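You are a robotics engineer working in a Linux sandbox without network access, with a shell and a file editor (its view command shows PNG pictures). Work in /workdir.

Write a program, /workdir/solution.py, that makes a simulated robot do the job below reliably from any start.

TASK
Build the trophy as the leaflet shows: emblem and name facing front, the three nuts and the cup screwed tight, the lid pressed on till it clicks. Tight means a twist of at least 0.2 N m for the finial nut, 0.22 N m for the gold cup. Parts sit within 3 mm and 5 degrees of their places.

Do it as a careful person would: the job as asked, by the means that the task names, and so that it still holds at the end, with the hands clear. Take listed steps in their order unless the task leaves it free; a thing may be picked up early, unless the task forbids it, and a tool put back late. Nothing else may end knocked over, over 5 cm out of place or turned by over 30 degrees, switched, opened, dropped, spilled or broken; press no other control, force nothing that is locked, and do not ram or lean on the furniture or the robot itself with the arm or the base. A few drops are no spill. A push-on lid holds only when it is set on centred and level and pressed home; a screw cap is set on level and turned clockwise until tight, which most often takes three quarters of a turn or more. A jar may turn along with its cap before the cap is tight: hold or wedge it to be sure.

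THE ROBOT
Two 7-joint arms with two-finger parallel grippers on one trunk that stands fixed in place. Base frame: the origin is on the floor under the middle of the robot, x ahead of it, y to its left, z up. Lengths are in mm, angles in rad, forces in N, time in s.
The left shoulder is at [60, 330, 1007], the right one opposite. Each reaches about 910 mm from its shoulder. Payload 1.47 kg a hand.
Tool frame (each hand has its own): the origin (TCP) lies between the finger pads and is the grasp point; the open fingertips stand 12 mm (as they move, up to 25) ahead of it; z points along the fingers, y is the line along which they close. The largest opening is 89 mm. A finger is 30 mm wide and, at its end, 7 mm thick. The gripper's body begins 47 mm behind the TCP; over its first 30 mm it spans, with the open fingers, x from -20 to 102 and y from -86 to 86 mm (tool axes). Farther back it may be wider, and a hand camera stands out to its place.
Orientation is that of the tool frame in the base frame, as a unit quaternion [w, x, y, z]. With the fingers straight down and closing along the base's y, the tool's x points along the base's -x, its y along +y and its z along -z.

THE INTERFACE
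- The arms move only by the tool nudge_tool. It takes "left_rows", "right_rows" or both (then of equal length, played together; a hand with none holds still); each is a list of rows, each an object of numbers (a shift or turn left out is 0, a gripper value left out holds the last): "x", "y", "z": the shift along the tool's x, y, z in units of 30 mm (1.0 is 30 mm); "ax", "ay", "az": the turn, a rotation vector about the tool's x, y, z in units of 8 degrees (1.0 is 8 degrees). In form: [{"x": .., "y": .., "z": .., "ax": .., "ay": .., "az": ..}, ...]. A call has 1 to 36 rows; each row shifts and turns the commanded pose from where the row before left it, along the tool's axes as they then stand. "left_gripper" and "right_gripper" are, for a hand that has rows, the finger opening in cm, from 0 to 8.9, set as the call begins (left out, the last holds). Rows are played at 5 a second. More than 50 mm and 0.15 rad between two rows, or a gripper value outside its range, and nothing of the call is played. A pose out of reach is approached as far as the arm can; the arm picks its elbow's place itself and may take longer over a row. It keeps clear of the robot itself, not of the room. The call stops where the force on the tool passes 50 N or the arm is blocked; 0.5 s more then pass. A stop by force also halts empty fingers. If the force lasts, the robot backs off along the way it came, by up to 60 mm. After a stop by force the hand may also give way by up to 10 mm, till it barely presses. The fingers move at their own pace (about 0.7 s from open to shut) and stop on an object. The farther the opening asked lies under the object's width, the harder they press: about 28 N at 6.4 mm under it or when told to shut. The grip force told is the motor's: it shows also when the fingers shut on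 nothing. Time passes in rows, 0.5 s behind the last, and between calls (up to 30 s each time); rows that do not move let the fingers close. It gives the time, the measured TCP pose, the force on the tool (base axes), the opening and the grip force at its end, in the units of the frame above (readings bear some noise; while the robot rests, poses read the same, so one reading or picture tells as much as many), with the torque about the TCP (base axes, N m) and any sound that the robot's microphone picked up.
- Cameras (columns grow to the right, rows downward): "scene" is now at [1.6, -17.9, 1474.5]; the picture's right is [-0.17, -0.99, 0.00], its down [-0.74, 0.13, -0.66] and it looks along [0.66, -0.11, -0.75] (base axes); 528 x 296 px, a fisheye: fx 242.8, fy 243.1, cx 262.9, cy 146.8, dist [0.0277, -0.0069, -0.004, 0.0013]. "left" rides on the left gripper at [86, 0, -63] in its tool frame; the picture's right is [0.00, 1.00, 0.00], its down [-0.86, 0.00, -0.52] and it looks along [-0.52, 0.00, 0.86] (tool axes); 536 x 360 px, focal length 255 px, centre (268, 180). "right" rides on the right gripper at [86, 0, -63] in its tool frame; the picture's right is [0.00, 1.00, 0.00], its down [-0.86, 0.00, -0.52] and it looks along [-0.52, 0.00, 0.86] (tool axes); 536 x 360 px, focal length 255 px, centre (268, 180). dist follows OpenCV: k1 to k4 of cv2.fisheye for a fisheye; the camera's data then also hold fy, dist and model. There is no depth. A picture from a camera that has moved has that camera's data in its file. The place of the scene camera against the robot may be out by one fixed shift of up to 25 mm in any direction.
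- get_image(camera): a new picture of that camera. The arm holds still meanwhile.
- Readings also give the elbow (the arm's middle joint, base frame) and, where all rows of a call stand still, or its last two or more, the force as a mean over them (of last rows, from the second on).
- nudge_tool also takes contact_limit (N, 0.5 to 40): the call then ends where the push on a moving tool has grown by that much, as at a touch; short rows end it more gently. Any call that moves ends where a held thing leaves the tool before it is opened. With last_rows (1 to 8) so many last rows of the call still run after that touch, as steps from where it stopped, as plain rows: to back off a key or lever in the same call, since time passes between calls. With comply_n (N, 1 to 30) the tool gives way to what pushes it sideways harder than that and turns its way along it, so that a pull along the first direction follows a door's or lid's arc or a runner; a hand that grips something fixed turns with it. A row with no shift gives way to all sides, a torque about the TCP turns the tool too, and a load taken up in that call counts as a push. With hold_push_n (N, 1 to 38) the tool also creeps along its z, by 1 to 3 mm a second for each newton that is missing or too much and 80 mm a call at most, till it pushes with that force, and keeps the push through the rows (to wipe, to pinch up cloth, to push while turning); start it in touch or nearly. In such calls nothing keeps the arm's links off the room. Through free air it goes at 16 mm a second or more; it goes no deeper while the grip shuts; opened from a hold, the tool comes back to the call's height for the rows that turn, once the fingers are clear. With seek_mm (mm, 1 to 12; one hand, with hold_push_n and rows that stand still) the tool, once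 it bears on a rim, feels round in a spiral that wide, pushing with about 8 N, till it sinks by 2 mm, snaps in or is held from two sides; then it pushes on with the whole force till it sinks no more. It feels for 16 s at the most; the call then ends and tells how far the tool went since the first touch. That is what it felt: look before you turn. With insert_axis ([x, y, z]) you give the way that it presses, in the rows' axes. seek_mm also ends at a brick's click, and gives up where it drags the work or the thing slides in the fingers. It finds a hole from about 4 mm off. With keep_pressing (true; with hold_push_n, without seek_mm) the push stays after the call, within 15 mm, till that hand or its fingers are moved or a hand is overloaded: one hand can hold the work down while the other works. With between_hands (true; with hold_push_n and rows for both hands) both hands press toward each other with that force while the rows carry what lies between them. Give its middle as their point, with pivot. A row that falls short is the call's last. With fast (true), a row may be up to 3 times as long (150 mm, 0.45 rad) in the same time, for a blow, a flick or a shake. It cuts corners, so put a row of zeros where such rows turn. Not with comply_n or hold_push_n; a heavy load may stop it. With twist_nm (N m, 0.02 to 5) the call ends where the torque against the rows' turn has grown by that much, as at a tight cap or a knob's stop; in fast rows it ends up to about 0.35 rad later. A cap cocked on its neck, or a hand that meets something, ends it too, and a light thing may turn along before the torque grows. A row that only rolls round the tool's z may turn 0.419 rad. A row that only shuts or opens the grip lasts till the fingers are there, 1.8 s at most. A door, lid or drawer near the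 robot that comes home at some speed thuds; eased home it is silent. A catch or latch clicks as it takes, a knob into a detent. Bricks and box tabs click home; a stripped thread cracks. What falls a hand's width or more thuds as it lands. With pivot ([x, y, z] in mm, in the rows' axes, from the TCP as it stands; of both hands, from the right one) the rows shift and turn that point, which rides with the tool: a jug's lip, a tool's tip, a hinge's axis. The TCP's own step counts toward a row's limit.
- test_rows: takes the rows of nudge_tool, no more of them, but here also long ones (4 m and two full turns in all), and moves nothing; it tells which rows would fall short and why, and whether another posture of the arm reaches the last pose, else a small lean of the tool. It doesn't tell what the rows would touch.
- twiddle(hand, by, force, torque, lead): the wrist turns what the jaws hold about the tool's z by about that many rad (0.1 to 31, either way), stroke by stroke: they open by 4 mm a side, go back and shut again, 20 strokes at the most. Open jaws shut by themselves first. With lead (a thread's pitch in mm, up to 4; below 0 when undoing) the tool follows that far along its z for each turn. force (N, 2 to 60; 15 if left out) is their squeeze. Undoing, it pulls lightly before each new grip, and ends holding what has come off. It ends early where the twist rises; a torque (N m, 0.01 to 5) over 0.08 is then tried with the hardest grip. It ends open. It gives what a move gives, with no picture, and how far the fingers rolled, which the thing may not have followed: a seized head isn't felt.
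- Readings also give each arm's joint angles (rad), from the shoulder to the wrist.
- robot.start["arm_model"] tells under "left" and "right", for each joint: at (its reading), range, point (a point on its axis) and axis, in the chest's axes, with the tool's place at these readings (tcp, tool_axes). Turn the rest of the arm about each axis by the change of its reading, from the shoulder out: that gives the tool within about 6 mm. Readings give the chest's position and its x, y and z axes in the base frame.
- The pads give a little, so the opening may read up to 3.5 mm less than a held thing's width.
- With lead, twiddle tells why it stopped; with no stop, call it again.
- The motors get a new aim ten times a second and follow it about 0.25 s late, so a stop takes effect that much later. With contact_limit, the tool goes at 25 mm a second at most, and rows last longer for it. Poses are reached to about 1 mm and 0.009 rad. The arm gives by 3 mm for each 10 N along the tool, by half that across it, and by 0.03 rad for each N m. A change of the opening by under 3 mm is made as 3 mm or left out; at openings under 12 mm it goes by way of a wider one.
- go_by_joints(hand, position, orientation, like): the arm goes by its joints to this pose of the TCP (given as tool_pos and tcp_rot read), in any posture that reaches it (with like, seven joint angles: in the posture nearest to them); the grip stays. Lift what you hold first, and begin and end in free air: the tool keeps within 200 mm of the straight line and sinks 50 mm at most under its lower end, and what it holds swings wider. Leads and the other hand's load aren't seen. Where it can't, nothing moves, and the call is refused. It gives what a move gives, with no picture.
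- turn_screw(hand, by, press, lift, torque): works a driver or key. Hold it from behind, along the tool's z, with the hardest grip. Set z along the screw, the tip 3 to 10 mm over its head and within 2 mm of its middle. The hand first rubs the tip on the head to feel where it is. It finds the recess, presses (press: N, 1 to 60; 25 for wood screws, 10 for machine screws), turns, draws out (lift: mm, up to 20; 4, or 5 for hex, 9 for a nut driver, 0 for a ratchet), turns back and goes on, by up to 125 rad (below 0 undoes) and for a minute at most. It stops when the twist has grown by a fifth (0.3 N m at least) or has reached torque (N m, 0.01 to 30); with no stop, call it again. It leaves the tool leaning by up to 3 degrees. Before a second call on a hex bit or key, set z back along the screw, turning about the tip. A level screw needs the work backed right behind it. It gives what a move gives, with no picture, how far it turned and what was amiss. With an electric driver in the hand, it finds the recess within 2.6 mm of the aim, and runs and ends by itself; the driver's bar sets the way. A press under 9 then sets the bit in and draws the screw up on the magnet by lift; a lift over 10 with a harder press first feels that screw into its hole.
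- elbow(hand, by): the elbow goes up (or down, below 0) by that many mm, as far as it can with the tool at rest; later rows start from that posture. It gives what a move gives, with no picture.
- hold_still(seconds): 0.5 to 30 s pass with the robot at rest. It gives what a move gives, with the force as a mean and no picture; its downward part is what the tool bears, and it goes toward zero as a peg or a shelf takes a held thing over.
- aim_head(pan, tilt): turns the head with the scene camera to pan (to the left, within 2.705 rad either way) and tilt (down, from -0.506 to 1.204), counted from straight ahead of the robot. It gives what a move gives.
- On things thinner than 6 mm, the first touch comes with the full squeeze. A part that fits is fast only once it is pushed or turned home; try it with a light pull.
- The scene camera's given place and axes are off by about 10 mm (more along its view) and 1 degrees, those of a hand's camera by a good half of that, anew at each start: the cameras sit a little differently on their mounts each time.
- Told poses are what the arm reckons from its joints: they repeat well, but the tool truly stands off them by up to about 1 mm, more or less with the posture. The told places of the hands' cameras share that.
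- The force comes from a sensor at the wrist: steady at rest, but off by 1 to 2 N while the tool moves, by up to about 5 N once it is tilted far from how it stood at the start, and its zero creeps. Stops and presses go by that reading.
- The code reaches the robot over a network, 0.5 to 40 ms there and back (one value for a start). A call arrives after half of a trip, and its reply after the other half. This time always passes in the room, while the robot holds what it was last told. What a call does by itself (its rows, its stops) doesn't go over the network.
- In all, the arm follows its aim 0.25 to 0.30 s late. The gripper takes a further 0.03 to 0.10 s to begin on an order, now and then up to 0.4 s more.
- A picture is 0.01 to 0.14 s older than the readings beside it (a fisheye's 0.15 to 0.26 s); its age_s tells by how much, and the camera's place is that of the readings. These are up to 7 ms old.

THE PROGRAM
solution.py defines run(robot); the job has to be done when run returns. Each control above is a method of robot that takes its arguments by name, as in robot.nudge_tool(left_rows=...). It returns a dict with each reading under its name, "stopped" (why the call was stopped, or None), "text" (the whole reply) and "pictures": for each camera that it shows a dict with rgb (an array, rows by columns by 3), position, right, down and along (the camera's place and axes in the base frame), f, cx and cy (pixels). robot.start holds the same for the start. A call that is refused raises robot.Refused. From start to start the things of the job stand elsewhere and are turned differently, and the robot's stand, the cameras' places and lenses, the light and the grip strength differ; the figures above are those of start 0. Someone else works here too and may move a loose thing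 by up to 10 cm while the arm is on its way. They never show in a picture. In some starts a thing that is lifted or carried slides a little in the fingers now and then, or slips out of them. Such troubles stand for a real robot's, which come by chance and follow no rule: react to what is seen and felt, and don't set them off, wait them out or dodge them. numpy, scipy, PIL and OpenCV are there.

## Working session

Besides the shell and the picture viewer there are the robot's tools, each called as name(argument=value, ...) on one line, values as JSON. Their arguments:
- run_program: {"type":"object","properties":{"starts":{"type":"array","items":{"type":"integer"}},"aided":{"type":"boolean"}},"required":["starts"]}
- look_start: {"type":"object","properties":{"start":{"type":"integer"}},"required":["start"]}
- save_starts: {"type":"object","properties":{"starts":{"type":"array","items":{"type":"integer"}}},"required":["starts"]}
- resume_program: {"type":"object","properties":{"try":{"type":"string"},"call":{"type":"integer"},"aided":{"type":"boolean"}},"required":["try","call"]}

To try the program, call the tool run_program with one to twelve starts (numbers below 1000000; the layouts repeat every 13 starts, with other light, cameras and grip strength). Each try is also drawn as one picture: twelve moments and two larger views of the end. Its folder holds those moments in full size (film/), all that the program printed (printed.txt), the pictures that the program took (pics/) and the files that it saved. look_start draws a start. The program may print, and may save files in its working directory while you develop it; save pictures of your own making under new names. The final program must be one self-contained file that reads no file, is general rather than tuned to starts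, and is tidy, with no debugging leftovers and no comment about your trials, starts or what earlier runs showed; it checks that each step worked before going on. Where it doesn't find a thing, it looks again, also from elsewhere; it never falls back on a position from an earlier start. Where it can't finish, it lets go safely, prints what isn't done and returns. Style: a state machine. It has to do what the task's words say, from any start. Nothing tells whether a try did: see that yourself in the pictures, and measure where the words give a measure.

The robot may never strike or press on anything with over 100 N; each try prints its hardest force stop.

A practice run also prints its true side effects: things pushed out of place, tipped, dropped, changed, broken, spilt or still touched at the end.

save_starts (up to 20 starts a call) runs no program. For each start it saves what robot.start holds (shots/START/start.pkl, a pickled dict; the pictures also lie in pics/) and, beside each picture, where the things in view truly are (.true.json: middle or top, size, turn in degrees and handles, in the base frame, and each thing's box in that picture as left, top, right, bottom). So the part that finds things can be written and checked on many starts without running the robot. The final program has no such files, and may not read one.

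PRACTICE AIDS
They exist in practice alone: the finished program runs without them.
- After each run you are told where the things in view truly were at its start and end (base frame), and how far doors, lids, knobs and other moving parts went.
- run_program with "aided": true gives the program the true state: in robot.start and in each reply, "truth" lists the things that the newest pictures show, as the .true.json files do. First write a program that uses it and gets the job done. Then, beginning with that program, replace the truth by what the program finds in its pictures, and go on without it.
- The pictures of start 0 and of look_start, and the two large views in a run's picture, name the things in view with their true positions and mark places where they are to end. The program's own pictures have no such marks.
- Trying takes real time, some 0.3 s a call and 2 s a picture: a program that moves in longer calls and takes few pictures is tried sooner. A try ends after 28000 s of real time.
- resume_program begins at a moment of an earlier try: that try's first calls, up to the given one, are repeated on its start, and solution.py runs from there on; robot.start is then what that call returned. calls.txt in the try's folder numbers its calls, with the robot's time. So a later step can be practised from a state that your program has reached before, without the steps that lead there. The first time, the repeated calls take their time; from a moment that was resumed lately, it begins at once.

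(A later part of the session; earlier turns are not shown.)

```bash
cd /workdir && cat src/f_job.py
```

```text
# ---------------------------------------------------------------- the job

# Views for the left hand, as (place, azimuth, tilt); the right hand takes their mirror images.
SURVEY = [((720, 400, 1010), 5, 31), ((720, 140, 1010), -15, 25), ((640, 230, 930), -85, 12),
          ((640, 260, 930), 70, 12), ((780, 280, 930), 0, 34), ((690, 300, 930), 0, 0)]
SEARCH = [((620, 480, 960), 0, 10), ((770, 470, 950), 20, 34), ((560, 300, 960), 0, 0), ((580, 130, 950), -30, 5),
          ((760, 120, 950), -40, 34), ((560, 170, 930), -70, 30)]
HOPS = [(0, 0), (1.2, 0), (-1.2, 0), (0, 0), (0, 1.4), (0, -1.4), (1.2, 1.4), (1.2, -1.4), (-1.2, -1.4), (-1.2, 1.4),
        (2.4, 0), (-2.4, 0), (0, 3), (0, -3), (0, 4.6), (0, -4.6)]
PITCH = 1.25
CREEP = 1.2  # dragged sideways, the base lags: the pads creep along its frame
CUP_TWIST = 0.3  # N m; the task asks for 0.22
NUT_TWISTS = 0.3, 0.3, 0.25, 0.25, 0.22, 0.22  # it asks for 0.2; weak fingers slip on the nut before the higher ones
MOST_DETOURS = 50


class Builder:
    """The state machine: each state does one piece of the job, checks it, and returns the next state."""

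    def __init__(self, robot):
        self.robot, self.bench = robot, Bench()
        self.arms = Arm(robot, 'left'), Arm(robot, 'right')
        self.arm = self.arms[0]  # the one at work; the other one rests
        self.plan = None
        self.seated = self.fastened = False  # how far the present step's part has got
        self.located_by = None  # the arm whose camera last placed the base
        self.fresh = False  # nothing has been moved since the last survey
        self.detours = self.searches = 0

    def run(self):
        state = self.ready
        while state:
            try:
                state = state()
            except (Trouble, self.robot.Refused) as trouble:
                print('Setback:', trouble)
                self.detours += 1
                if isinstance(trouble, Slip):
                    state = self.lose
                else:
                    state = self.recover if self.detours <= MOST_DETOURS else self.give_up

    @property
    def step(self):
        return STEPS[len(self.bench.fitted)]

    # ------------------------------------------------------------ moving and looking

    def use(self, arm):
        if arm is not self.arm:
            self.travel(self.arm.rest)
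            self.arm = arm
        return arm

    def travel(self, goal, opening=None):
        arm = self.arm
        rise, rest = self.bench.route(arm, goal, opening or arm.opening)
        if opening and rise:
            arm.follow(rise)
            rise = []
        arm.follow(rise + rest, opening)

    def look_from(self, pose):
        """A picture from this pose, or from as near above it as there is room."""
        obstacles = self.bench.obstacles()
        poses = (self.arm.within_reach(pose.shifted(lift * Z)) for lift in range(0, 300, 15))
        self.travel(next((p for p in poses if clearance(p, 89, obstacles) > 20), self.arm.rest), 89)
        return self.arm.look()

    def locate(self, extra=()):
        """Places the base anew, by a look from above it. Returns that view."""
        arm, bench = self.arm, self.bench
        base, *parts = bench.trophy + list(extra)
        top = max(thing.skin[:, 2].max() for thing in [base] + parts)
        view = self.look_from(Pose((*base.pose.p[:2], top + 60), pointing(arm.radial(base.pose.p), 17)))
        guide = next((part for part in parts if part.shape is DECK), base)
        trial = Thing(guide.shape, guide.pose)
        above = [part for part in parts if part is not guide and part.middle[2] > guide.pose.p[2]]
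        (share, seen), = fit([view], [trial], [freedom(x=5, y=5, rz=4 * (guide is base))], spans=(10, 6, 3, 2),
                             covers=bench.solids(above))
        if share < 0.45 or seen < 40:
            raise Trouble(f'the {guide.shape.name} is not where it was')
        if guide is base:
            base.pose = trial.pose
        else:
            shift = (trial.pose.p - base.pose.p) * (1, 1, 0)
            bench.deck_shift = shift / max(flat(shift), 1)
            base.pose = base.pose.shifted(shift - bench.deck_shift)
        self.located_by = arm
        return view

    def seek(self, spot):
        """Takes a close look at a spot from three sides; says whether one of the missing things is there."""
        bench = self.bench
        arm = self.use(min(self.arms, key=lambda a: flat(spot - a.shoulder) - 60 * (a is self.arm)))
        known = bench.trophy + self.on_seat() + bench.loose
        axes = [pointing(arm.radial(spot) + aside, tilt) for aside, tilt in ((-115, 0), (0, 8), (115, 0))]
        if azimuth_of(arm.aim) > arm.radial(spot):
            axes.reverse()
        views = [self.look_from(Pose(spot - R @ (-13, 0, 100), R)) for R in axes]
        thing = examine(views, spot, bench.lacking(), known, bench.table)
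        return thing is not None and bench.add(thing)

    def check_zone(self, view, zone):
        if not self.fresh and strays(view, zone, self.bench.solids()):
            raise Trouble('something has been put in the way')

    def check_hold(self):
        """Looks whether a tall part has swung round in the fingers, and if so, takes over how it sits now."""
        arm, seen = self.arm, self.arm.held
        if seen.shape.height > 30 and seen.shape not in (DECK, LID):
            (share, _), = fit([arm.look()], [seen], [freedom(x=3, z=3, ry=4, axes=arm.pose.R)], spans=(10, 6, 3, 2))
            if share > 0.7 and np.linalg.norm(rotvec(seen.pose.R.T @ arm.held.pose.R)) > math.radians(5):
                arm.load.pose = arm.pose.inverse @ seen.pose
                return False
        return True

    def above_place(self):
        arm = self.arm
        return (arm.pose @ (arm.load.pose if arm.load else self.plan.hold)).p[2] - self.plan.place.p[2]

    def over_place(self, height):
        """The tool's pose that holds the part at this height above its place."""
        return (self.plan.place @ self.arm.load.pose.inverse).shifted(height * Z)

    def find_slot(self, entry, drop):
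        """Lets the held part down into a slot; where it meets the rim, it tries again a little to the side."""
        arm, rim = self.arm, entry
        for offset in HOPS:
            arm.settle(self.over_place(rim + 4).shifted(self.plan.place.R @ (*offset, 0)), within=0.4)
            arm.lower(rim + 4 - drop + 2 * (not drop), 4, 1)
            if self.above_place() < rim - 3.5:
                return True
            rim = max(rim, self.above_place())
            arm.nudge(4 * Z)
        return False

    def withstands_pull(self, weight, by):
        """Pulls lightly on the gripped part; says whether it is fast."""
        self.arm.nudge(by * Z)
        fast = self.arm.force[2] < weight - 2.5
        self.arm.nudge((-4 if fast else 2) * Z)
        return fast

    def let_go(self, opening, lift):
        arm = self.arm
        if arm.load:
            self.bench.last_held[arm.load.shape], arm.load = arm.held.pose, None
        arm.set_grip(opening)
        arm.move(arm.within_reach(arm.aim.shifted(lift * Z)))

    # ------------------------------------------------------------ states: finding out what to do

    def ready(self):
        for arm in self.arms:
            arm.go_by_joints(arm.rest)
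        return self.take_stock

    def take_stock(self):
        """Looks over the table with both hands' cameras, and from more places while something is missing."""
        bench, views = self.bench, []
        for stations in SURVEY, SEARCH:
            for arm in sorted(self.arms, key=lambda a: a is not self.arm):
                self.use(arm)
                views += [self.look_from(Pose((x, y * arm.side, z), pointing(azimuth * arm.side, tilt)))
                          for (x, y, z), azimuth, tilt in stations]
                if not arm.mount.known:
                    bench.table = calibrate([view for view in views if view.mount is arm.mount], bench.table) or bench.table
            if all(arm.mount.known for arm in self.arms):
                bench.review(views, self.on_seat())
            if bench.base and bench.lacking():
                for spot in clues(views, bench.trophy + self.on_seat() + bench.loose, bench.resting_places())[:4]:
                    if bench.lacking() and all(flat(spot - thing.middle) > 15 for thing in bench.fallen()):
                        self.seek(spot)
            if not bench.lacking():
                break
        if bench.base is None:
            raise Trouble('the base is not to be seen')
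        self.fresh, self.located_by = True, None
        return self.inspect

    def on_seat(self):
        """The present step's part at its seat, if it has been left there."""
        return [Thing(self.step.shape, self.bench.seat(self.step, self.plan.place.yaw - self.bench.base.pose.yaw))
                ] if self.seated else []

    def inspect(self):
        """Looks at the trophy; a step counts as done when its part is seen at its seat."""
        bench = self.bench
        self.seated = self.seated and self.step.shape in bench.missing()
        if self.seated and not shows([self.locate(self.on_seat())], *self.on_seat(), least=1 if self.fastened else 1.15):
            if not self.fresh:
                raise Trouble(f'the {self.step.name} is not to be seen at its seat')
            self.seated = self.fastened
        if self.seated and not self.fastened and self.step.finish in ('screw', 'press'):
            return self.regrip
        if self.seated:
            print('Fitted:', self.step.name)
            bench.fitted.append(self.step)
        self.seated = self.fastened = False
        return self.choose if len(bench.fitted) < len(STEPS) else self.park

    def choose(self):
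        """Decides what comes next: standing up what has fallen, making room, bringing the base near, or the next step."""
        bench, arms, step = self.bench, self.arms, self.step
        bench.passing = []
        if self.detours > MOST_DETOURS:
            return self.give_up
        for thing in bench.fallen():
            self.plan = plan_righting(bench, arms, thing) or plan_shift(bench, arms, bench.neighbours(thing))
            if self.plan:
                return self.fetch
        if not bench.base_placed:
            self.plan = plan_shift(bench, arms, bench.in_the_way())
            return self.fetch if self.plan else self.drag
        spares = [thing for thing in bench.spares(step.shape) if thing not in bench.fallen()]
        if not spares:
            self.searches += 1
            if self.searches > 3:
                print(f'The {step.name} is not to be found, or cannot be taken where it lies.')
                return self.give_up
            return self.take_stock
        self.plan = (plan_step(bench, arms, step, spares) or plan_shift(bench, arms, spares)
                     or plan_righting(bench, arms, spares[0]) or plan_shift(bench, arms, bench.neighbours(spares[0])))
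        if not self.plan:
            raise Trouble(f'there is no way to take the {step.name}')
        if self.plan.step and self.located_by is not self.use(self.plan.arm):
            self.locate()
        return self.fetch

    # ------------------------------------------------------------ states: handling

    def drag(self):
        """Draws the base to the work place by the frame of its slot."""
        arm, bench = self.use(self.arms[1]), self.bench
        self.check_zone(self.locate(), bench.sweep())
        base = bench.base
        tool = base.pose @ Pose((SLOT_X, 0, SLAB_TOP + 1 + fingertip(15)), pointing(-90))
        self.travel(tool.shifted(25 * Z), 32)
        if not shows([arm.look()], base):
            raise Trouble('the base has been moved')
        tool = base.pose @ Pose((SLOT_X, 0, SLAB_TOP + 1 + fingertip(15)), pointing(-90))
        arm.move(tool.shifted(20 * Z))
        arm.lower(20, 6, 4)
        if arm.pose.p[2] > tool.p[2] + 3:
            raise Trouble('the fingers met something above the slot')
        arm.set_grip(5)
        if abs(arm.opening - 14) > 4:
            raise Trouble('the fingers missed the slot')
        hold = arm.pose.inverse @ base.pose
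        goal = upright(base.pose.p + (WORK - base.pose.p) * (1, CREEP, 0)) @ hold.inverse
        self.fresh = False
        if arm.play(arm.line(goal, 6)):
            for _ in range(2):
                arm.nudge(np.clip(goal.p - arm.pose.p, -6, 6) * (1, 1, 0))
        arm.nudge(arm.pose.p - arm.aim.p)
        moved = arm.pose @ hold
        base.pose = upright(base.pose.p + (moved.p - base.pose.p) * (1, 1 / CREEP, 0), moved.yaw)
        self.let_go(32, 25)
        self.detours += 1
        self.locate()
        return self.choose

    def fetch(self):
        """Takes the planned thing off the table."""
        plan, bench = self.plan, self.bench
        arm, thing, grip = self.use(plan.arm), plan.thing, plan.grip
        self.travel(plan.tool.shifted(PICK_HOVER * Z), grip.opening)
        view = arm.look()
        if not shows([view], thing):
            raise Trouble(f'the {thing.shape.name} is not where it was')
        self.check_zone(view, bench.zone(thing.middle, thing.shape.radius + 45))
        tool, self.fresh = plan.tool, False
        arm.move(tool.shifted(40 * Z))
        arm.lower(arm.pose.p[2] - tool.p[2], 5, 5)
        if arm.pose.p[2] > tool.p[2] + 3:
            raise Trouble(f'the fingers met something on their way down to the {thing.shape.name}')
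        arm.set_grip(grip.width - 8)
        if abs(arm.opening - grip.width) > 2.8:
            raise Trouble(f'the fingers missed the {thing.shape.name}')
        hold = arm.pose.inverse @ plan.part
        arm.take(Thing(thing.shape, Pose((hold.p[0], plan.hold.p[1], hold.p[2]), plan.hold.R if grip.square else hold.R)))
        bench.forget(thing)
        arm.move(arm.aim.shifted(40 * Z))
        return self.offer if plan.step else self.set_down

    def set_down(self):
        """Puts the held part on the table, and looks how it has come to rest."""
        arm = self.arm
        self.detours += 1
        self.travel(self.over_place(PICK_HOVER))
        self.check_hold()
        arm.move(self.over_place(25))
        if not arm.lower(35, 4, 3) or self.above_place() > 12:
            raise Trouble(f'the {arm.load.shape.name} did not come to rest')
        thing, = self.bench.passing = [arm.held]
        self.let_go(self.plan.grip.opening, PICK_HOVER)
        if not self.seek(thing.middle):
            raise Trouble(f'the {thing.shape.name} is not where it was set down')
        return self.choose

    def offer(self):
        """Brings the held part over its seat."""
        plan, step = self.plan, self.plan.step
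        plan.place = self.bench.seat(step, min(step.yaws, key=lambda yaw: abs(wrap(
            yaw + self.bench.base.pose.yaw - plan.place.yaw))))
        self.travel(self.over_place(step.entry + SEAT_HOVER))
        if not self.check_hold():
            raise Trouble(f'the {step.name} has slid in the fingers')
        self.arm.settle(self.over_place(step.entry + 8))
        return {'slot': self.slot_in, 'slide': self.slide_on, 'screw': self.start_thread, 'press': self.press}[step.finish]

    def leave_on_seat(self):
        step, grip = self.plan.step, self.plan.grip
        self.seated = self.fastened = True
        self.let_go(grip.width + grip.play, step.entry + SEAT_HOVER - self.above_place())
        return self.inspect

    def slot_in(self):
        step = self.plan.step
        if not self.find_slot(step.entry, step.drop):
            raise Trouble(f'the {step.name} does not go into its slot')
        return self.leave_on_seat

    def slide_on(self):
        """Lets the part down over its rod, feeling for the way where it meets the rod's end."""
        arm, step = self.arm, self.plan.step
        if arm.lower(16, 5, 1.5):
            arm.play([arm.aim], hold_push_n=8, seek_mm=4, insert_axis=(arm.aim.R.T @ -Z).tolist())
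        if self.above_place() > step.entry - 5:
            raise Trouble(f'the {step.name} does not go on')
        for _ in range(4):
            before = self.above_place()
            if before < step.drop + 2:
                break
            arm.nudge(0.3 * arm.force * (1, 1, 0) + 1.5 * Z)
            arm.lower(before - step.drop + 1.5 + 2 * (not step.drop), 6, 3)
            if self.above_place() > before - 1:
                break
        return self.leave_on_seat

    def start_thread(self):
        """Sets the part on its thread and turns it till a light pull shows that the thread has taken."""
        arm, step = self.arm, self.plan.step
        for offset in [(0, 0)] + [2.2 * turn(Z, angle)[:2, 0] for angle in (0, 180, 90, 270)]:
            if flat(offset):
                arm.settle(self.over_place(step.entry + 8).shifted((*offset, 0)))
            weight = arm.force[2]
            arm.lower(17, 4, 1)
            arm.nudge(-1.5 * Z)
            stroke = min(azimuth_of(arm.aim) - arm.azimuths(arm.aim.p)[0], 280)
            arm.spin(-stroke, stroke / 360 * PITCH)
            if self.withstands_pull(weight, 5.5):
                arm.load, self.seated = None, True
                return self.wind
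            arm.spin(stroke)
        raise Trouble(f'the thread of the {step.name} does not take')

    def wind(self):
        """Runs the part down its thread, stroke by stroke, till the twist rises."""
        arm, step, grip = self.arm, self.plan.step, self.plan.grip
        for _ in range(14):
            start = arm.aim
            if step.shape is CUP:  # the fingers go back over its handles
                stroke, up = 180, start.shifted(22 * Z)
                back = [Pose(up.p, turn(Z, angle) @ up.R) for angle in np.linspace(0, stroke, 9)]
                arm.play([start] * 3 + back + [back[-1].shifted(-22 * Z)], grip.width + grip.play)
            else:
                stroke = arm.azimuths(start.p)[1] - 4 - azimuth_of(start)
                arm.spin(stroke, grip=grip.width + 8)
            if not arm.spin(-stroke, stroke / 360 * PITCH, grip.width - 20, twist_nm=0.13):
                break
        return self.tighten

    def tighten(self):
        """Turns the part on till the wrist feels the twist that is asked for, and checks that it is down."""
        arm, step, grip = self.arm, self.plan.step, self.plan.grip
        if step.shape is CUP:
            arm.set_grip(grip.width + 8)
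            zero = arm.moment[2]
            arm.set_grip(grip.width - 20)
            start = arm.aim
            arm.play([Pose(start.p, turn(Z, -angle) @ start.R) for angle in range(3, 70, 3)], twist_nm=0.1)
            for _ in range(30):
                self.fastened = arm.moment[2] - zero >= CUP_TWIST
                if self.fastened:
                    break
                arm.spin(-1.5)
        else:
            for twist in NUT_TWISTS:
                arm.twiddle(by=1, force=25, torque=twist, lead=PITCH)
                self.fastened = 'torque asked for' in arm.stopped
                if self.fastened:
                    break
        height = self.above_place()
        self.let_go(grip.width + grip.play, step.entry + SEAT_HOVER)
        if not self.fastened or height > 4:
            self.fastened = False
            raise Trouble(f'the {step.name} is not screwed down tight')
        return self.inspect

    def press(self):
        """Sets the lid on and presses it straight down till it clicks."""
        arm = self.arm
        weight = arm.force * 1
        arm.lower(17, 5, 1)
        touch = arm.aim
        while not self.fastened and arm.force[2] - weight[2] < 40 and touch.p[2] - arm.aim.p[2] < 45:
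            arm.nudge(0.3 * (arm.force - weight) * (1, 1, 0) - 4 * Z)
            self.fastened = 'snap' in arm.text or 'click' in arm.text
        arm.play(arm.line(Pose((*touch.p[:2], arm.pose.p[2]), touch.R), 12))
        if not self.fastened:
            raise Trouble('the lid does not click')
        return self.leave_on_seat

    def regrip(self):
        """Takes hold again of a part that sits at its seat and is not yet fastened; a loose one is set on anew."""
        plan = self.plan
        arm, grip = self.use(plan.arm), plan.grip
        part, = self.on_seat()
        azimuth = -120
        if part.shape is CUP:
            view = self.locate([part])
            turned = [Thing(CUP, upright(part.pose.p, yaw)) for yaw in range(0, 180, 5)]
            yaw = max(turned, key=lambda cup: coverage(cup, {view: view.hidden()})).pose.yaw
            azimuth = wrap(yaw + 90 + 30, 180) - 30
        tool = arm.within_reach(grip.tool(part.pose.shifted(2 * Z), azimuth, 0))
        if part.shape is LID:
            tool = (plan.place @ plan.hold.inverse).shifted(2 * Z)
        self.travel(tool.shifted(20 * Z), grip.width + grip.play)
        self.fresh = False
        if arm.lower(20, 5, 4):
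            raise Trouble(f'the fingers do not get down beside the {plan.step.name}')
        weight = arm.force[2]
        arm.set_grip(grip.width - 8)
        self.seated = abs(arm.opening - grip.width) < 4
        if not self.seated:
            raise Trouble(f'the {plan.step.name} is not at its seat')
        if self.withstands_pull(weight, 4):
            return self.leave_on_seat if part.shape is LID else self.wind
        arm.take(Thing(part.shape, plan.hold))
        self.seated = False
        raise Trouble(f'the {plan.step.name} lay loose on its seat')

    # ------------------------------------------------------------ states: mending and ending

    def lose(self):
        """Opens the hand that a part has slipped from. Just over its seat, the part may have dropped onto that."""
        plan = self.plan
        self.seated = bool(plan.step) and flat(self.arm.held.pose.p - plan.place.p) < 15
        self.let_go(plan.grip.width + plan.grip.play, 10)
        return self.take_stock

    def recover(self):
        """Takes a held part back to where it was; with empty hands, looks at everything anew."""
        arm, bench, plan = self.arm, self.bench, self.plan
        if plan:
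            bench.failures.append(plan.stance)
        if arm.load:
            if flat(arm.held.pose.p - plan.place.p) < 30:
                clear = plan.step.entry + SEAT_HOVER if plan.step else PICK_HOVER
                arm.move(arm.aim.shifted(max(clear - self.above_place(), 0) * Z))
            tried = flat(plan.place.p - plan.part.p) < 1
            plan.place = tried and spot_for(bench, self.arms, plan) or plan.part
            plan.step, self.located_by = None, None
            return self.set_down
        arm.set_grip(max(arm.opening + 10, plan.grip.width + plan.grip.play if plan else 0))
        if arm.contorted:
            arm.play(arm.line(Pose((*arm.pose.p[:2], bench.table + 400), arm.pose.R), 25))
            arm.go_by_joints(arm.rest.shifted(100 * Z))
        if plan:
            bench.doubt(plan.thing)
        return self.take_stock

    def park(self):
        self.travel(self.arm.rest)
        print('The trophy is built.')

    def give_up(self):
        """Lets go where nothing falls far, and tells what is left."""
        arm = self.arm
        print('Not done:', ', '.join(step.name for step in STEPS[len(self.bench.fitted):]))
        try:
            if arm.load:
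                arm.lower(arm.held.pose.p[2] - self.bench.table + 5, 4, 5)
                self.let_go(arm.opening + 12, PICK_HOVER)
            self.travel(arm.rest)
        except (Trouble, self.robot.Refused) as trouble:
            print('The hand stays where it is:', trouble)


def run(robot):
    Builder(robot).run()
```

run_program(starts=[0,1,2,3], aided=true)

```text
start 0: the program ran to its end; ended at 949 s after 553 calls; force stops 0; side effects: none; picture: runs/027_start0/film.png
truly, at the start (base frame, mm): gold ring middle [610.0, 43.0, 746.0], turned -80.0 degrees; gold ring middle [735.0, 105.0, 746.0], turned -94.0 degrees; blue column middle [805.0, 133.0, 775.0], turned -73.0 degrees; gold ring middle [643.0, 120.0, 746.0], turned -88.0 degrees; gold ring middle [604.0, 177.0, 746.0], turned -105.0 degrees; blue column middle [742.0, 160.0, 775.0], turned -92.0 degrees; gold ring middle [590.0, 259.0, 746.0], turned -96.0 degrees; gold ring middle [687.0, 255.0, 746.0], turned -69.0 degrees; green column middle [768.0, 261.0, 775.0], turned -88.0 degrees; emblem medallion middle [800.0, 346.0, 768.0], turned -120.0 degrees; name plate middle [665.0, 365.0, 763.0], turned -94.0 degrees; trophy deck middle [747.0, -228.0, 774.0], turned -83.0 degrees; cup stem middle [612.0, -295.0, 753.0], turned -101.0 degrees; finial nut middle [596.0, -123.0, 753.0], turned -65.0 degrees; finial nut middle [594.0, -182.0, 753.0], turned -85.0 degrees; finial nut middle [592.0, -243.0, 753.0], turned -113.0 degrees
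truly, at the end (base frame, mm): gold ring middle [610.0, 43.0, 746.0], turned -80.0 degrees; gold ring middle [722.0, 77.0, 746.0], turned -78.0 degrees; blue column middle [805.0, 134.0, 775.0], turned -73.0 degrees; gold ring middle [643.0, 120.0, 746.0], turned -88.0 degrees; gold ring middle [604.0, 177.0, 746.0], turned -105.0 degrees; blue column middle [726.0, 180.0, 775.0], turned 150.0 degrees; gold ring middle [590.0, 259.0, 746.0], turned -96.0 degrees; gold ring middle [687.0, 255.0, 746.0], turned -69.0 degrees; green column middle [768.0, 261.0, 775.0], turned -88.0 degrees; emblem medallion middle [638.0, 619.0, 749.0], turned -161.0 degrees; name plate middle [681.0, 497.0, 757.0], turned -151.0 degrees; gold cup middle [713.0, -518.0, 773.0], turned -171.0 degrees; plate holder middle [665.0, 365.0, 747.0], turned -94.0 degrees; stopwatch middle [686.0, 900.0, 748.0], turned -82.0 degrees; flash drive pack middle [780.0, 895.0, 748.0], turned -96.0 degrees
Setback: the blue column is not where it was

start 1: the program ran to its end; ended at 421 s after 238 calls; force stops 0; side effects: cup nut0 on the floor; picture: runs/027_start1/film.png
truly, at the start (base frame, mm): gold ring middle [595.0, 76.0, 746.0], turned -82.0 degrees; gold ring middle [696.0, 102.0, 746.0], turned -84.0 degrees; blue column middle [620.0, 10.0, 775.0], turned -75.0 degrees; gold ring middle [589.0, 183.0, 746.0], turned -119.0 degrees; gold ring middle [746.0, 229.0, 746.0], turned -105.0 degrees; blue column middle [754.0, 152.0, 775.0], turned -66.0 degrees; gold ring middle [659.0, 322.0, 746.0], turned -79.0 degrees; gold ring middle [686.0, 212.0, 746.0], turned -99.0 degrees; green column middle [773.0, 288.0, 775.0], turned -99.0 degrees; emblem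 medallion middle [746.0, 370.0, 768.0], turned -83.0 degrees; name plate middle [631.0, 416.0, 763.0], turned -71.0 degrees; trophy deck middle [743.0, -234.0, 774.0], turned -100.0 degrees; cup stem middle [607.0, -342.0, 753.0], turned -104.0 degrees; green collar middle [587.0, -443.0, 745.0], turned -92.0 degrees; finial nut middle [613.0, -156.0, 753.0], turned -103.0 degrees; finial nut middle [605.0, -222.0, 753.0], turned -85.0 degrees
truly, at the end (base frame, mm): gold ring middle [595.0, 76.0, 746.0], turned -82.0 degrees; gold ring middle [696.0, 102.0, 746.0], turned -84.0 degrees; blue column middle [621.0, 254.0, 775.0], turned -45.0 degrees; gold ring middle [589.0, 183.0, 746.0], turned -119.0 degrees; gold ring middle [746.0, 229.0, 746.0], turned -105.0 degrees; blue column middle [754.0, 152.0, 775.0], turned -66.0 degrees; gold ring middle [659.0, 322.0, 746.0], turned -79.0 degrees; gold ring middle [686.0, 212.0, 746.0], turned -99.0 degrees; emblem medallion middle [634.0, -57.0, 797.0], turned -90.0 degrees; name plate middle [561.0, -58.0, 786.0], turned -90.0 degrees; trophy deck middle [743.0, -234.0, 774.0], turned -100.0 degrees; cup stem middle [607.0, -342.0, 753.0], turned -104.0 degrees; green collar middle [587.0, -443.0, 745.0], turned -92.0 degrees; finial nut middle [187.0, -853.0, 10.0], turned 43.0 degrees; finial nut middle [605.0, -222.0, 753.0], turned -85.0 degrees; finial nut middle [585.0, -292.0, 753.0], turned -89.0 degrees
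Setback: the name plate is not where it was
Fitted: name plate
Fitted: medallion

start 2: the program ran to its end; ended at 457 s after 262 calls; force stops 0; side effects: cup stem on the floor; picture: runs/027_start2/film.png
truly, at the start (base frame, mm): gold ring middle [607.0, 58.0, 746.0], turned -99.0 degrees; gold ring middle [632.0, 125.0, 746.0], turned -81.0 degrees; blue column middle [750.0, 144.0, 775.0], turned -92.0 degrees; gold ring middle [695.0, 102.0, 746.0], turned -113.0 degrees; gold ring middle [638.0, 198.0, 746.0], turned -92.0 degrees; blue column middle [756.0, 192.0, 775.0], turned -90.0 degrees; gold ring middle [582.0, 211.0, 746.0], turned -93.0 degrees; gold ring middle [617.0, 285.0, 746.0], turned -78.0 degrees; green column middle [758.0, 262.0, 775.0], turned -78.0 degrees; emblem medallion middle [721.0, 357.0, 768.0], turned -88.0 degrees; name plate middle [655.0, 387.0, 763.0], turned -99.0 degrees; trophy deck middle [763.0, -230.0, 774.0], turned -101.0 degrees; cup stem middle [624.0, -361.0, 753.0], turned -79.0 degrees; green collar middle [648.0, -439.0, 745.0], turned -123.0 degrees; finial nut middle [627.0, -166.0, 753.0], turned -117.0 degrees; finial nut middle [592.0, -228.0, 753.0], turned -124.0 degrees
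truly, at the end (base frame, mm): 
Setback: the left arm did not get where it was sent: out of reach
Setback: the left arm did not get where it was sent: out of reach
Setback: the left arm did not get where it was sent: out of reach
Setback: the left arm did not get where it was sent: out of reach
Setback: the left arm did not get where it was sent: out of reach
Setback: the left arm did not get where it was sent: out of reach
Setback: the left arm did not get where it was sent: out of reach
Setback: the left arm did not get where it was sent: out of reach
Setback: the left arm did not get where it was sent: out of reach
CAPPED

start 3: the program ran to its end; ended at 536 s after 290 calls; force stops 0; side effects: cup stem on the floor; picture: runs/027_start3/film.png
truly, at the start (base frame, mm): gold ring middle [607.0, 40.0, 746.0], turned -103.0 degrees; gold ring middle [659.0, 108.0, 746.0], turned -112.0 degrees; blue column middle [743.0, 123.0, 775.0], turned -110.0 degrees; gold ring middle [599.0, 121.0, 746.0], turned -98.0 degrees; gold ring middle [608.0, 197.0, 746.0], turned -74.0 degrees; blue column middle [805.0, 119.0, 775.0], turned -118.0 degrees; gold ring middle [614.0, 253.0, 746.0], turned -86.0 degrees; gold ring middle [669.0, 307.0, 746.0], turned -92.0 degrees; green column middle [765.0, 215.0, 775.0], turned -56.0 degrees; emblem medallion middle [782.0, 301.0, 768.0], turned -111.0 degrees; name plate middle [631.0, 409.0, 763.0], turned -68.0 degrees; trophy deck middle [746.0, -222.0, 774.0], turned -88.0 degrees; cup stem middle [624.0, -313.0, 753.0], turned -99.0 degrees; green collar middle [743.0, -349.0, 745.0], turned -113.0 degrees; finial nut middle [603.0, -39.0, 753.0], turned -120.0 degrees; finial nut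 middle [597.0, -145.0, 753.0], turned -74.0 degrees
truly, at the end (base frame, mm): gold ring middle [696.0, 181.0, 746.0], turned -172.0 degrees; gold ring middle [659.0, 108.0, 746.0], turned -112.0 degrees; blue column middle [743.0, 123.0, 775.0], turned -110.0 degrees; gold ring middle [599.0, 121.0, 746.0], turned -98.0 degrees; gold ring middle [608.0, 197.0, 746.0], turned -74.0 degrees; blue column middle [805.0, 119.0, 775.0], turned -118.0 degrees; gold ring middle [614.0, 253.0, 746.0], turned -86.0 degrees; gold ring middle [669.0, 307.0, 746.0], turned -92.0 degrees; green column middle [765.0, 215.0, 775.0], turned -56.0 degrees; trophy deck middle [746.0, -222.0, 774.0], turned -88.0 degrees; cup stem middle [52.0, -338.0, 13.0], turned -5.0 degrees; green collar middle [743.0, -349.0, 745.0], turned -113.0 degrees; finial nut middle [606.0, -435.0, 753.0], turned -168.0 degrees; finial nut middle [606.0, -330.0, 753.0], turned -89.0 degrees; finial nut middle [611.0, -251.0, 753.0], turned -123.0 degrees; cup lid middle [692.0, -415.0, 758.0], turned -88.0 degrees
```

```bash
cd /workdir && for s in 0 1 2 3; do echo "--- $s"; grep -E '^(==|!!|####|END|    examine|   stock)' runs/027_start$s/log.txt | grep -v -E '^== (inspect|choose|set_down|ready)' | cut -c1-230; done
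```

```text
--- 0
== take_stock [0]  
   stock 740 20 fallen [] missing []
#### DROP stem
== fetch [0] right stem [ 612.3 -295.6  752.9] lean 0 top>0 yaw 0 | w 30.8 az -30 tilt 0 -> [ 621. -315.] az 0 tilt 0 lean 0 hold [ 0.   0.  26.1] 
== take_stock [0]  
    examine [ 641. -287.  751.] ['stem'] -> stem [ 640.5 -286.   754.5] lean 105 top>-89 yaw 91 [('cup stem', [640.0, -286.0, 753.0], 1.0, 105)]
   stock 740 20 fallen ['stem [ 640.5 -286.   754.5] lean 105 top>-89 yaw 91'] missing []
== fetch [0] right stem [ 640.5 -286.   754.5] lean 105 top>-89 yaw 91 | w 30.8 az 88 tilt 65 -> [ 642. -315.] az 0 tilt -10 lean 30 hold [-10.    0.   19.6] 
    examine [ 636. -316.  759.] ['stem'] -> stem [ 646.1 -312.4  752.9] lean 0 top>0 yaw 0 [('cup stem', [646.0, -312.0, 753.0], -103.0, 0)]
#### DROP nut
== fetch [0] right nut [ 596.3 -123.3  753. ] lean 0 top>0 yaw 0 | w 25.7 az 45 tilt 0 -> [ 606. -405.] az 0 tilt 0 lean 0 hold [ 0.   0.  27.9] 
== take_stock [0]  
    examine [ 650. -242.  750.] ['nut', 'stem'] -> stem [ 649.1 -242.8  752.9] lean 0 top>0 yaw 0 [('cup stem', [649.0, -243.0, 753.0], -126.0, 0)]
    examine [ 587. -322.  752.] ['nut'] -> nut [ 588.5 -324.8  753.8] lean 87 top>-75 yaw -75 [('finial nut', [588.0, -324.0, 753.0], -175.0, 87)]
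   stock 740 20 fallen ['nut [ 588.5 -324.8  753.8] lean 87 top>-75 yaw -75'] missing []
== fetch [0] right nut [ 588.5 -324.8  753.8] lean 87 top>-75 yaw -75 | w 25.7 az -75 tilt -17 -> [ 602. -322.] az 60 tilt 30 lean 40 hold [-6.  -0.  17.9] 
    examine [ 606. -315.  759.] ['nut'] -> nut [ 596.1 -331.6  753. ] lean 0 top>0 yaw 0 [('finial nut', [596.0, -332.0, 753.0], -102.0, 0)]
#### DROP medallion
== fetch [0] left medallion [800.4 346.6 768.4] lean 0 top>0 yaw -30 | w 42.0 az -30 tilt 32 -> [696. 495.] az 60 tilt 32 lean 0 hold [-24.    0.   49.3] 
== take_stock [0]  
   stock 740 19 fallen [] missing ['medallion']
#### DROP cup
== fetch [0] right cup [ 862.6 -428.3  773. ] lean 0 top>0 yaw 21 | w 60.8 az -24 tilt 32 -> [ 711. -510.] az 15 tilt 32 lean 0 hold [-36.7   0.   66.7] 
== take_stock [0]  
    examine [ 691. -540.  750.] ['medallion', 'cup'] -> cup [ 723.4 -603.1  765.1] lean 73 top>76 yaw 75 
   stock 740 19 fallen ['cup [ 723.8 -603.1  765.1] lean 73 top>77 yaw 76'] missing ['medallion']
== fetch [0] right cup [ 723.8 -603.1  765.1] lean 73 top>77 yaw 76 | w 60.8 az -108 tilt 32 -> [ 712. -519.] az 80 tilt -30 lean 10 hold [10.  -0.  13.7] 
    examine [ 712. -524.  774.] ['medallion', 'cup'] -> cup [ 712.2 -518.   773. ] lean 0 top>0 yaw -81 
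#### DROP blue column
== fetch [0] left blue column [742.3 160.2 774.9] lean 0 top>0 yaw 0 | w 26.0 az -15 tilt 8 -> [711. 180.] az -20 tilt 8 lean 0 hold [-8.7 -0.  70.3] 
== take_stock [0]  
    examine [775. 129. 752.] ['medallion', 'ring', 'blue column'] -> blue column [773.7 134.4 753.6] lean 90 top>115 yaw 115 [('blue column', [773.0, 134.0, 753.0], -155.0, 90)]
    examine [722.  75. 751.] ['medallion', 'ring'] -> ring [721.8  77.7 745.8] lean 0 top>0 yaw 0 [('gold ring', [722.0, 77.0, 746.0], -78.0, 0)]
   stock 740 19 fallen ['blue column [773.6 134.7 753.6] lean 90 top>115 yaw 115'] missing ['medallion']
== fetch [0] left blue column [773.6 134.7 753.6] lean 90 top>115 yaw 115 | w 26.0 az 115 tilt -10 -> [726. 180.] az 60 tilt 80 lean 0 hold [ 0.   0.  17.9] 
    examine [726. 180. 780.] ['medallion', 'blue column'] -> blue column [726.3 180.6 783.8] lean 0 top>0 yaw 0 [('blue column', [726.0, 180.0, 775.0], 150.0, 180)]
== fetch [0] left blue column [726.3 180.6 783.8] lean 0 top>0 yaw 0 | w 26.0 az -15 tilt 0 -> [726. 180.] az -20 tilt 0 lean 0 hold [ 0.   0.  17.9] 
!! TROUBLE the blue column is not where it was
== recover [0]  
== take_stock [0]  
    examine [726. 184. 753.] ['medallion', 'blue column'] -> blue column [726.2 180.3 774.9] lean 0 top>0 yaw 0 [('blue column', [726.0, 180.0, 775.0], 150.0, 180)]
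   stock 740 19 fallen [] missing ['medallion']
#### DROP name plate
== fetch [0] left name plate [664.  366.6 763. ] lean 0 top>0 yaw -4 | w 4.2 az 86 tilt 0 -> [681. 495.] az 10 tilt 0 lean 0 hold [ 0.   0.  40.6] 
== take_stock [0]  
    examine [699. 513. 743.] ['name plate', 'medallion'] -> name plate [680.4 526.6 742.4] lean 89 top>-76 yaw -77 [('name plate', [681.0, 526.0, 742.0], -166.0, 90)]
   stock 740 19 fallen ['name plate [680.6 526.5 742.4] lean 89 top>-76 yaw -77'] missing ['medallion']
== fetch [0] left name plate [680.6 526.5 742.4] lean 89 top>-76 yaw -77 | w 80.0 az -76 tilt -19 -> [681. 495.] az -60 tilt 70 lean 0 hold [13.  -0.  14.2] 
    examine [682. 495. 767.] ['name plate', 'medallion'] -> name plate [680.9 497.9 757. ] lean 0 top>0 yaw 119 [('name plate', [681.0, 497.0, 757.0], -151.0, 180)]
END real 1124 cpu 109
--- 1
== take_stock [0]  
   stock 740 20 fallen [] missing []
#### DROP name plate
== fetch [0] left name plate [632.7 417.  763. ] lean 0 top>0 yaw 19 | w 4.2 az -71 tilt 0 -> [696. 495.] az 30 tilt 0 lean 0 hold [ 0.   0.  40.6] 
!! TROUBLE the name plate is not where it was
== recover [0]  
== take_stock [0]  
    examine [925. 196. 754.] ['name plate'] -> None 
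    examine [629. 408. 754.] ['name plate'] -> name plate [631.8 416.2 765.9] lean 0 top>0 yaw 18 [('name plate', [631.0, 416.0, 763.0], -71.0, 0)]
   stock 740 20 fallen ['name plate [631.8 416.2 765.9] lean 0 top>0 yaw 18'] missing []
== fetch [0] left name plate [631.8 416.2 765.9] lean 0 top>0 yaw 18 | w 80.0 az 18 tilt 0 -> [696. 495.] az 40 tilt 0 lean 0 hold [0.  0.  8.4] 
    examine [696. 495. 760.] ['name plate'] -> name plate [695.2 493.9 757. ] lean 0 top>0 yaw 41 [('name plate', [695.0, 493.0, 757.0], -49.0, 0)]
#### DROP nut
== fetch [0] right nut [ 612.3 -154.1  753. ] lean 0 top>0 yaw 0 | w 25.7 az 15 tilt 0 -> [ 651. -480.] az -20 tilt 0 lean 0 hold [ 0.   0.  27.9] 
== take_stock [0]  
    examine [926. 197. 754.] ['name plate', 'nut'] -> None 
    examine [716. 475. 752.] ['name plate', 'nut'] -> name plate [695.  494.8 757. ] lean 0 top>0 yaw 41 [('name plate', [695.0, 493.0, 757.0], -49.0, 0)]
    examine [938. 292. 756.] ['nut'] -> None 
    examine [912.   5. 757.] ['nut'] -> nut [918.3  -7.1 778. ] lean 131 top>-6 yaw 174 
   stock 740 20 fallen ['nut [918.3  -7.1 778. ] lean 131 top>-6 yaw 174'] missing []
== fetch [0] left blue column [620.1  11.7 774.9] lean 0 top>0 yaw 0 | w 26.0 az -30 tilt 0 -> [621. 255.] az 0 tilt 0 lean 0 hold [ 0.   0.  68.9] 
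    examine [622. 255. 775.] ['blue column'] -> blue column [621.6 254.7 774.9] lean 0 top>0 yaw 0 [('blue column', [621.0, 254.0, 775.0], -45.0, 0)]
== drag [0]  
== fetch [0] left name plate [695.  494.8 757. ] lean 0 top>0 yaw 41 | w 4.2 az 131 tilt 0 -> name plate 
== offer [0]  
== slot_in [0]  
== fetch [1] left medallion [746.1 371.1 768.4] lean 0 top>0 yaw 9 | w 9.0 az -81 tilt 0 -> medallion 
== offer [1]  
== slot_in [1]  
!! NOT RIGHTED ['nut [918.3  -7.1 778. ] lean 131 top>-6 yaw 174']
END real 545 cpu 49
--- 2
== take_stock [0]  
   stock 740 20 fallen [] missing []
#### DROP stem
== fetch [0] right stem [ 624.2 -360.6  752.9] lean 0 top>0 yaw 0 | w 30.8 az 0 tilt 0 -> [ 621. -360.] az 0 tilt 0 lean 0 hold [ 0.   0.  26.1] 
== take_stock [0]  
    examine [847. 377. 755.] ['stem'] -> None 
    examine [910. 170. 755.] ['stem'] -> None 
    examine [845. 378. 756.] ['stem'] -> None 
    examine [910. 170. 755.] ['stem'] -> None 
   stock 740 19 fallen [] missing ['stem']
#### DROP blue column
== fetch [0] left blue column [749.8 145.2 774.9] lean 0 top>0 yaw 0 | w 26.0 az 105 tilt -12 -> [696. 240.] az 20 tilt -12 lean 0 hold [13.1  0.  70.4] 
== take_stock [0]  
    examine [639. 246. 751.] ['blue column', 'stem'] -> blue column [624.  247.  753.6] lean 90 top>-4 yaw -4 
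    examine [847. 378. 755.] ['stem'] -> None 
    examine [906. 182. 760.] ['stem'] -> None 
    examine [586. 250. 743.] ['stem'] -> None 
    examine [845. 377. 755.] ['stem'] -> None 
    examine [910. 171. 755.] ['stem'] -> None 
   stock 740 19 fallen ['blue column [624.1 247.2 753.6] lean 90 top>-4 yaw -4'] missing ['stem']
== fetch [0] left blue column [624.1 247.2 753.6] lean 90 top>-4 yaw -4 | w 69.8 az -94 tilt 40 -> [622. 464.] az 27 tilt -0 lean 90 hold [-6.  -0.  11.5] 
    examine [606. 496. 754.] ['blue column', 'stem'] -> blue column [605.2 495.  754. ] lean 89 top>117 yaw 117 
== fetch [0] left blue column [605.2 495.  754. ] lean 89 top>117 yaw 117 | w 26.0 az -63 tilt 59 -> [621. 495.] az 60 tilt -30 lean 0 hold [-6.   0.  17.9] 
!! TROUBLE the left arm did not get where it was sent: out of reach
== recover [0]  
== take_stock [0]  
!! TROUBLE the left arm did not get where it was sent: out of reach
== recover [0]  
== take_stock [0]  
!! TROUBLE the left arm did not get where it was sent: out of reach
== recover [0]  
== take_stock [0]  
!! TROUBLE the left arm did not get where it was sent: out of reach
== recover [0]  
== take_stock [0]  
!! TROUBLE the left arm did not get where it was sent: out of reach
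== recover [0]  
== take_stock [0]  
!! TROUBLE the left arm did not get where it was sent: out of reach
== recover [0]  
== take_stock [0]  
!! TROUBLE the left arm did not get where it was sent: out of reach
== recover [0]  
== take_stock [0]  
!! TROUBLE the left arm did not get where it was sent: out of reach
== recover [0]  
== take_stock [0]  
!! TROUBLE the left arm did not get where it was sent: out of reach
== recover [0]  
!! CAPPED
END real 551 cpu 57
--- 3
== take_stock [0]  
   stock 740 20 fallen [] missing []
#### DROP stem
== fetch [0] right stem [ 624.1 -312.7  752.9] lean 0 top>0 yaw 0 | w 30.8 az -30 tilt 0 -> [ 621. -330.] az 0 tilt 0 lean 0 hold [ 0.   0.  26.1] 
== take_stock [0]  
    examine [872. 358. 755.] ['stem'] -> None 
    examine [874. 146. 761.] ['stem'] -> None 
    examine [871. 358. 756.] ['stem'] -> None 
    examine [873. 148. 761.] ['stem'] -> None 
   stock 740 19 fallen [] missing ['stem']
#### DROP medallion
== fetch [0] left medallion [781.6 300.5 768.4] lean 0 top>0 yaw -21 | w 42.0 az -21 tilt 32 -> [696. 480.] az 60 tilt 32 lean 0 hold [-24.    0.   49.3] 
== take_stock [0]  
    examine [872. 359. 755.] ['medallion', 'stem'] -> None 
    examine [766. 524. 747.] ['medallion', 'stem'] -> medallion [769.8 550.7 749.4] lean 97 top>89 yaw -82 [('emblem medallion', [770.0, 550.0, 749.0], -1.0, 100)]
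    examine [876. 148. 761.] ['stem'] -> None 
    examine [871. 359. 757.] ['medallion', 'stem'] -> None 
    examine [766. 526. 747.] ['medallion', 'stem'] -> medallion [769.8 550.5 749.2] lean 98 top>89 yaw -85 [('emblem medallion', [770.0, 550.0, 749.0], -1.0, 100)]
    examine [874. 150. 761.] ['stem'] -> None 
   stock 740 19 fallen ['medallion [769.8 550.5 749.2] lean 98 top>89 yaw -85'] missing ['stem']
== fetch [0] right nut [ 597.1 -145.3  753. ] lean 0 top>0 yaw 0 | w 25.7 az 15 tilt 0 -> [ 606. -330.] az 0 tilt 0 lean 0 hold [ 0.   0.  27.9] 
    examine [ 606. -330.  753.] ['nut', 'stem'] -> nut [ 605.9 -329.6  753. ] lean 0 top>0 yaw 0 [('finial nut', [606.0, -330.0, 753.0], -89.0, 0)]
== fetch [0] left ring [606.5  39.5 745.8] lean 0 top>0 yaw 0 | w 35.0 az -30 tilt 0 -> [696. 180.] az -100 tilt 0 lean 0 hold [ 0.   0.  25.8] 
    examine [695. 181. 746.] ['ring', 'stem'] -> ring [695.8 180.9 745.8] lean 0 top>0 yaw 0 [('gold ring', [696.0, 181.0, 746.0], -172.0, 0)]
== fetch [0] right nut [602.3 -38.9 753. ] lean 0 top>0 yaw 0 | w 25.7 az 30 tilt 0 -> [ 606. -435.] az -20 tilt 0 lean 0 hold [ 0.   0.  27.9] 
    examine [ 606. -434.  752.] ['nut', 'stem'] -> nut [ 606.1 -434.4  753. ] lean 0 top>0 yaw 0 [('finial nut', [606.0, -435.0, 753.0], -168.0, 0)]
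== drag [0]  
!! NOT RIGHTED ['medallion [769.8 550.5 749.2] lean 98 top>89 yaw -85']
END real 641 cpu 66
```

```bash
cd /workdir && grep -n -B12 -A14 -m1 '!! TROUBLE' runs/027_start2/log.txt | cut -c1-330; tail -5 runs/027_start2/log.txt | cut -c1-330; cat my/lib.py my/cr.py my/ed.py
```

```text
352-236 nu l rows=2 > [604.4, 496.9, 808.0] F [0.3, -0.9, -0.2] Mz 0.03 w 41.7 t 425.8 
353-237 nu l rows=8 conta=5 > [604.0, 497.4, 767.7] F [0.4, -1.0, -0.4] Mz 0.02 w 41.7 t 427.9 
354-238 nu l rows=1 gripp=1.8 > [604.1, 497.4, 767.7] F [0.6, -0.9, -0.3] Mz 0.0 w 26.9 t 429.1 
355-239 nu l rows=3 > [604.4, 496.5, 808.1] F [0.3, -0.7, -1.0] Mz 0.02 w 26.9 t 430.3 
356-== set_down [0]  
357-240 nu l rows=21 > [625.9, 507.3, 831.5] F [-0.5, -0.4, 0.1] Mz 0.0 w 26.9 t 435.1 left hand out of reach, approached as far as the arm can: row 21 (row 21: joint 1 at its end (1 is at the shoulder); short by 1.0 mm and 0.052 rad)
358-241 picture left
359-    check_hold blue column 1.00/22 at [618.9 496.3 829.2] yaw -122.3 lean 0.7 moved [-0.1 -0.2  0.8] 
360-242 nu l rows=2 > [627.9, 507.0, 801.7] F [-0.4, -0.8, 0.0] Mz 0.0 w 26.9 t 436.2 
361-243 nu l rows=12 conta=4 > [627.6, 506.5, 778.2] F [-0.2, -0.8, 0.7] Mz 0.01 w 26.9 t 438.8 TOUCH11
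362-244 nu l rows=1 gripp=4.2 > [627.5, 506.5, 778.1] F [-0.2, -0.6, 0.3] Mz -0.01 w 42.0 t 439.8 
363-245 nu l rows=4 > [626.6, 505.1, 822.2] F [-0.3, -0.7, 0.4] Mz -0.01 w 42.0 t 441.2 left hand out of reach, approached as far as the arm can: row 4 (row 4: joint 1 at its end (1 is at the shoulder); short by 11.0 mm and 0.0 rad)
364:!! TROUBLE the left arm did not get where it was sent: out of reach
365-== recover [0]  
366-246 nu l rows=1 gripp=5.2 > [626.8, 504.8, 822.3] F [-0.3, -0.7, 0.2] Mz -0.01 w 52.0 t 442.2 
367-== take_stock [0]  
368-247 nu l rows=1 > [627.1, 503.2, 839.4] F [-0.4, -1.0, 0.3] Mz -0.01 w 52.0 t 443.0 left hand out of reach, approached as far as the arm can: row 1 (row 1: joint 1 at its end (1 is at the shoulder); short by 4.0 mm and 0.0 rad)
369-!! TROUBLE the left arm did not get where it was sent: out of reach
370-== recover [0]  
371-248 nu l rows=1 gripp=6.2 > [627.1, 503.2, 839.4] F [-0.3, -0.8, 0.2] Mz -0.01 w 62.1 t 443.9 
372-== take_stock [0]  
373-249 nu l rows=11 gripp=8.9 > [714.1, 392.1, 994.4] F [0.6, -0.2, -0.5] Mz 0.01 w 88.7 t 446.7 
374-!! TROUBLE the left arm did not get where it was sent: out of reach
375-== recover [0]  
376-250 nu l rows=1 gripp=8.9 > [714.2, 391.7, 994.5] F [0.5, 0.1, -0.5] Mz 0.0 w 88.7 t 447.5 
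377-== take_stock [0]  
378-251 nu l rows=1 gripp=8.9 > [714.2, 391.8, 994.4] F [0.6, 0.0, -0.5] Mz 0.01 w 88.7 t 448.3 
!! TROUBLE the left arm did not get where it was sent: out of reach
== recover [0]  
262 nu l rows=1 gripp=8.9 > [714.2, 391.8, 994.4] F [0.4, 0.0, -0.4] Mz 0.01 w 88.7 t 456.8 
!! CAPPED
END real 551 cpu 57
import sys,glob,pickle,json,time
for f in ('a_geom','b_parts','c_vision','d_arm','e_plan','f_job'): exec(compile(open(f'/workdir/src/{f}.py').read(),f,'exec'))
cv2.setNumThreads(1)
NAMES={'gold ring':RING,'blue column':BLUE_COLUMN,'green column':GREEN_COLUMN,'emblem medallion':MEDALLION,'name plate':FULL_HOLDER,'trophy deck':DECK,'cup stem':STEM,'finial nut':NUT,'gold cup':CUP}
def truth(s):
    tr={}
    for f in glob.glob(f'/workdir/shots/{s%13}/pics/*.true.json'):
        for o in json.load(open(f))['things']: tr[(o['name'],tuple(o['centre']))]=o
    return list(tr.values())
def q2R(q): return Rotation.from_quat([q[1],q[2],q[3],q[0]]).as_matrix()
def load(f,mount,h):
    p,t,r=pickle.load(open(f,'rb')); v=View(p,mount,Pose(r[h+'_tool_pos'],q2R(r[h+'_tcp_rot'])),r[h+'_width']); v.rgb=p['rgb']; return v
class Fake:
    start=pickle.load(open('/workdir/shots/0/start.pkl','rb'))
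import pickle,glob,cv2,numpy as np,re
def crop(run,n,c,half=45,out=230):
    p,t,r=pickle.load(open(glob.glob(f'/workdir/runs/{run}/p{n:04d}_*')[0],'rb'))
    d=np.array(c)-p['position']; u=p['cx']+p['f']*(d@p['right'])/(d@p['along']); v=p['cy']+p['f']*(d@p['down'])/(d@p['along'])
    h=int(half*p['f']/(d@p['along']))
    if not(0<u<536 and 0<v<360): return None
    im=np.ascontiguousarray(cv2.resize(cv2.getRectSubPix(p['rgb'],(2*h,2*h),(u,v)),(out,out),interpolation=cv2.INTER_CUBIC)[...,::-1]); cv2.putText(im,str(n),(3,14),0,0.45,(0,0,255),1); return im
def sheet(ims,cols):
    ims=[i for i in ims if i is not None]
    while len(ims)%cols: ims.append(ims[0]*0)
    cv2.imwrite('/workdir/my/v.png',np.vstack([np.hstack(ims[i:i+cols]) for i in range(0,len(ims),cols)]))
def pics(run,a,b,h=''): return [n for n in sorted(int(f.split('/p')[-1][:4]) for f in glob.glob(f'/workdir/runs/{run}/p[0-9]*{h}*.pkl')) if a<=n<=b]
def sub(f, a, b, n=1):
    s=open(f).read(); assert s.count(a)>=1, (f,a); assert n==0 or s.count(a)==n,(f,a,s.count(a)); open(f,'w').write(s.replace(a,b))
def cut(f, a, b, new):
    s=open(f).read(); i=s.index(a); j=s.index(b,i) if b else len(s); open(f,'w').write(s[:i]+new+s[j:])
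```

```bash
cd /workdir && grep -n -B8 -A3 -m1 '!! TROUBLE' runs/027_start1/log.txt | cut -c1-260;  grep -n -B12 -E 'examine.*name plate \[' runs/027_start0/log.txt | grep -E 'picture|examine' | cut -c1-160; grep -n -B12 -E 'examine.*blue column \[726.3' runs/027_start0/log.txt | grep -E 'picture|examine' | cut -c1-160
```

```text
31-== inspect [0]  
32-== choose [0]  real 103
33-#### DROP name plate
34-== fetch [0] left name plate [632.7 417.  763. ] lean 0 top>0 yaw 19 | w 4.2 az -71 tilt 0 -> [696. 495.] az 30 tilt 0 lean 0 hold [ 0.   0.  40.6] 
35-28 nu r rows=10 > [439.8, -329.5, 1040.0] F [0.3, 0.1, 0.2] Mz 0.0 w 88.8 t 71.9 
36-29 nu l rows=11 gripp=2.22 > [632.0, 416.8, 840.2] F [-0.1, 0.0, 0.0] Mz 0.0 w 22.4 t 74.7 
37-30 picture left
38-    shows name plate 0.51/134 at [631.9 416.6 763. ] yaw 16.2 lean 0.0 moved [-0.8 -0.4  0. ] [([631.0, 416.0, 763.0], -71.0, 0)]
39:!! TROUBLE the name plate is not where it was
40-== recover [0]  
41-31 nu l rows=1 gripp=3.24 > [632.1, 416.9, 840.7] F [0.0, 0.1, -0.1] Mz 0.01 w 32.4 t 75.9 
42-== take_stock [0]  
798-501 picture left
801-504 picture left
804-507 picture left
805:    examine [699. 513. 743.] ['name plate', 'medallion'] -> name plate [680.4 526.6 742.4] lean 89 top>-76 yaw -77 [('name plate', [681.0, 526.0, 742.0], -1
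874-549 picture left
876-551 picture left
878-553 picture left
879:    examine [682. 495. 767.] ['name plate', 'medallion'] -> name plate [680.9 497.9 757. ] lean 0 top>0 yaw 119 [('name plate', [681.0, 497.0, 757.0], -151.
622-398 picture left
624-400 picture left
626-402 picture left
627:    examine [726. 180. 780.] ['medallion', 'blue column'] -> blue column [726.3 180.6 783.8] lean 0 top>0 yaw 0 [('blue column', [726.0, 180.0, 775.0], 150.
```

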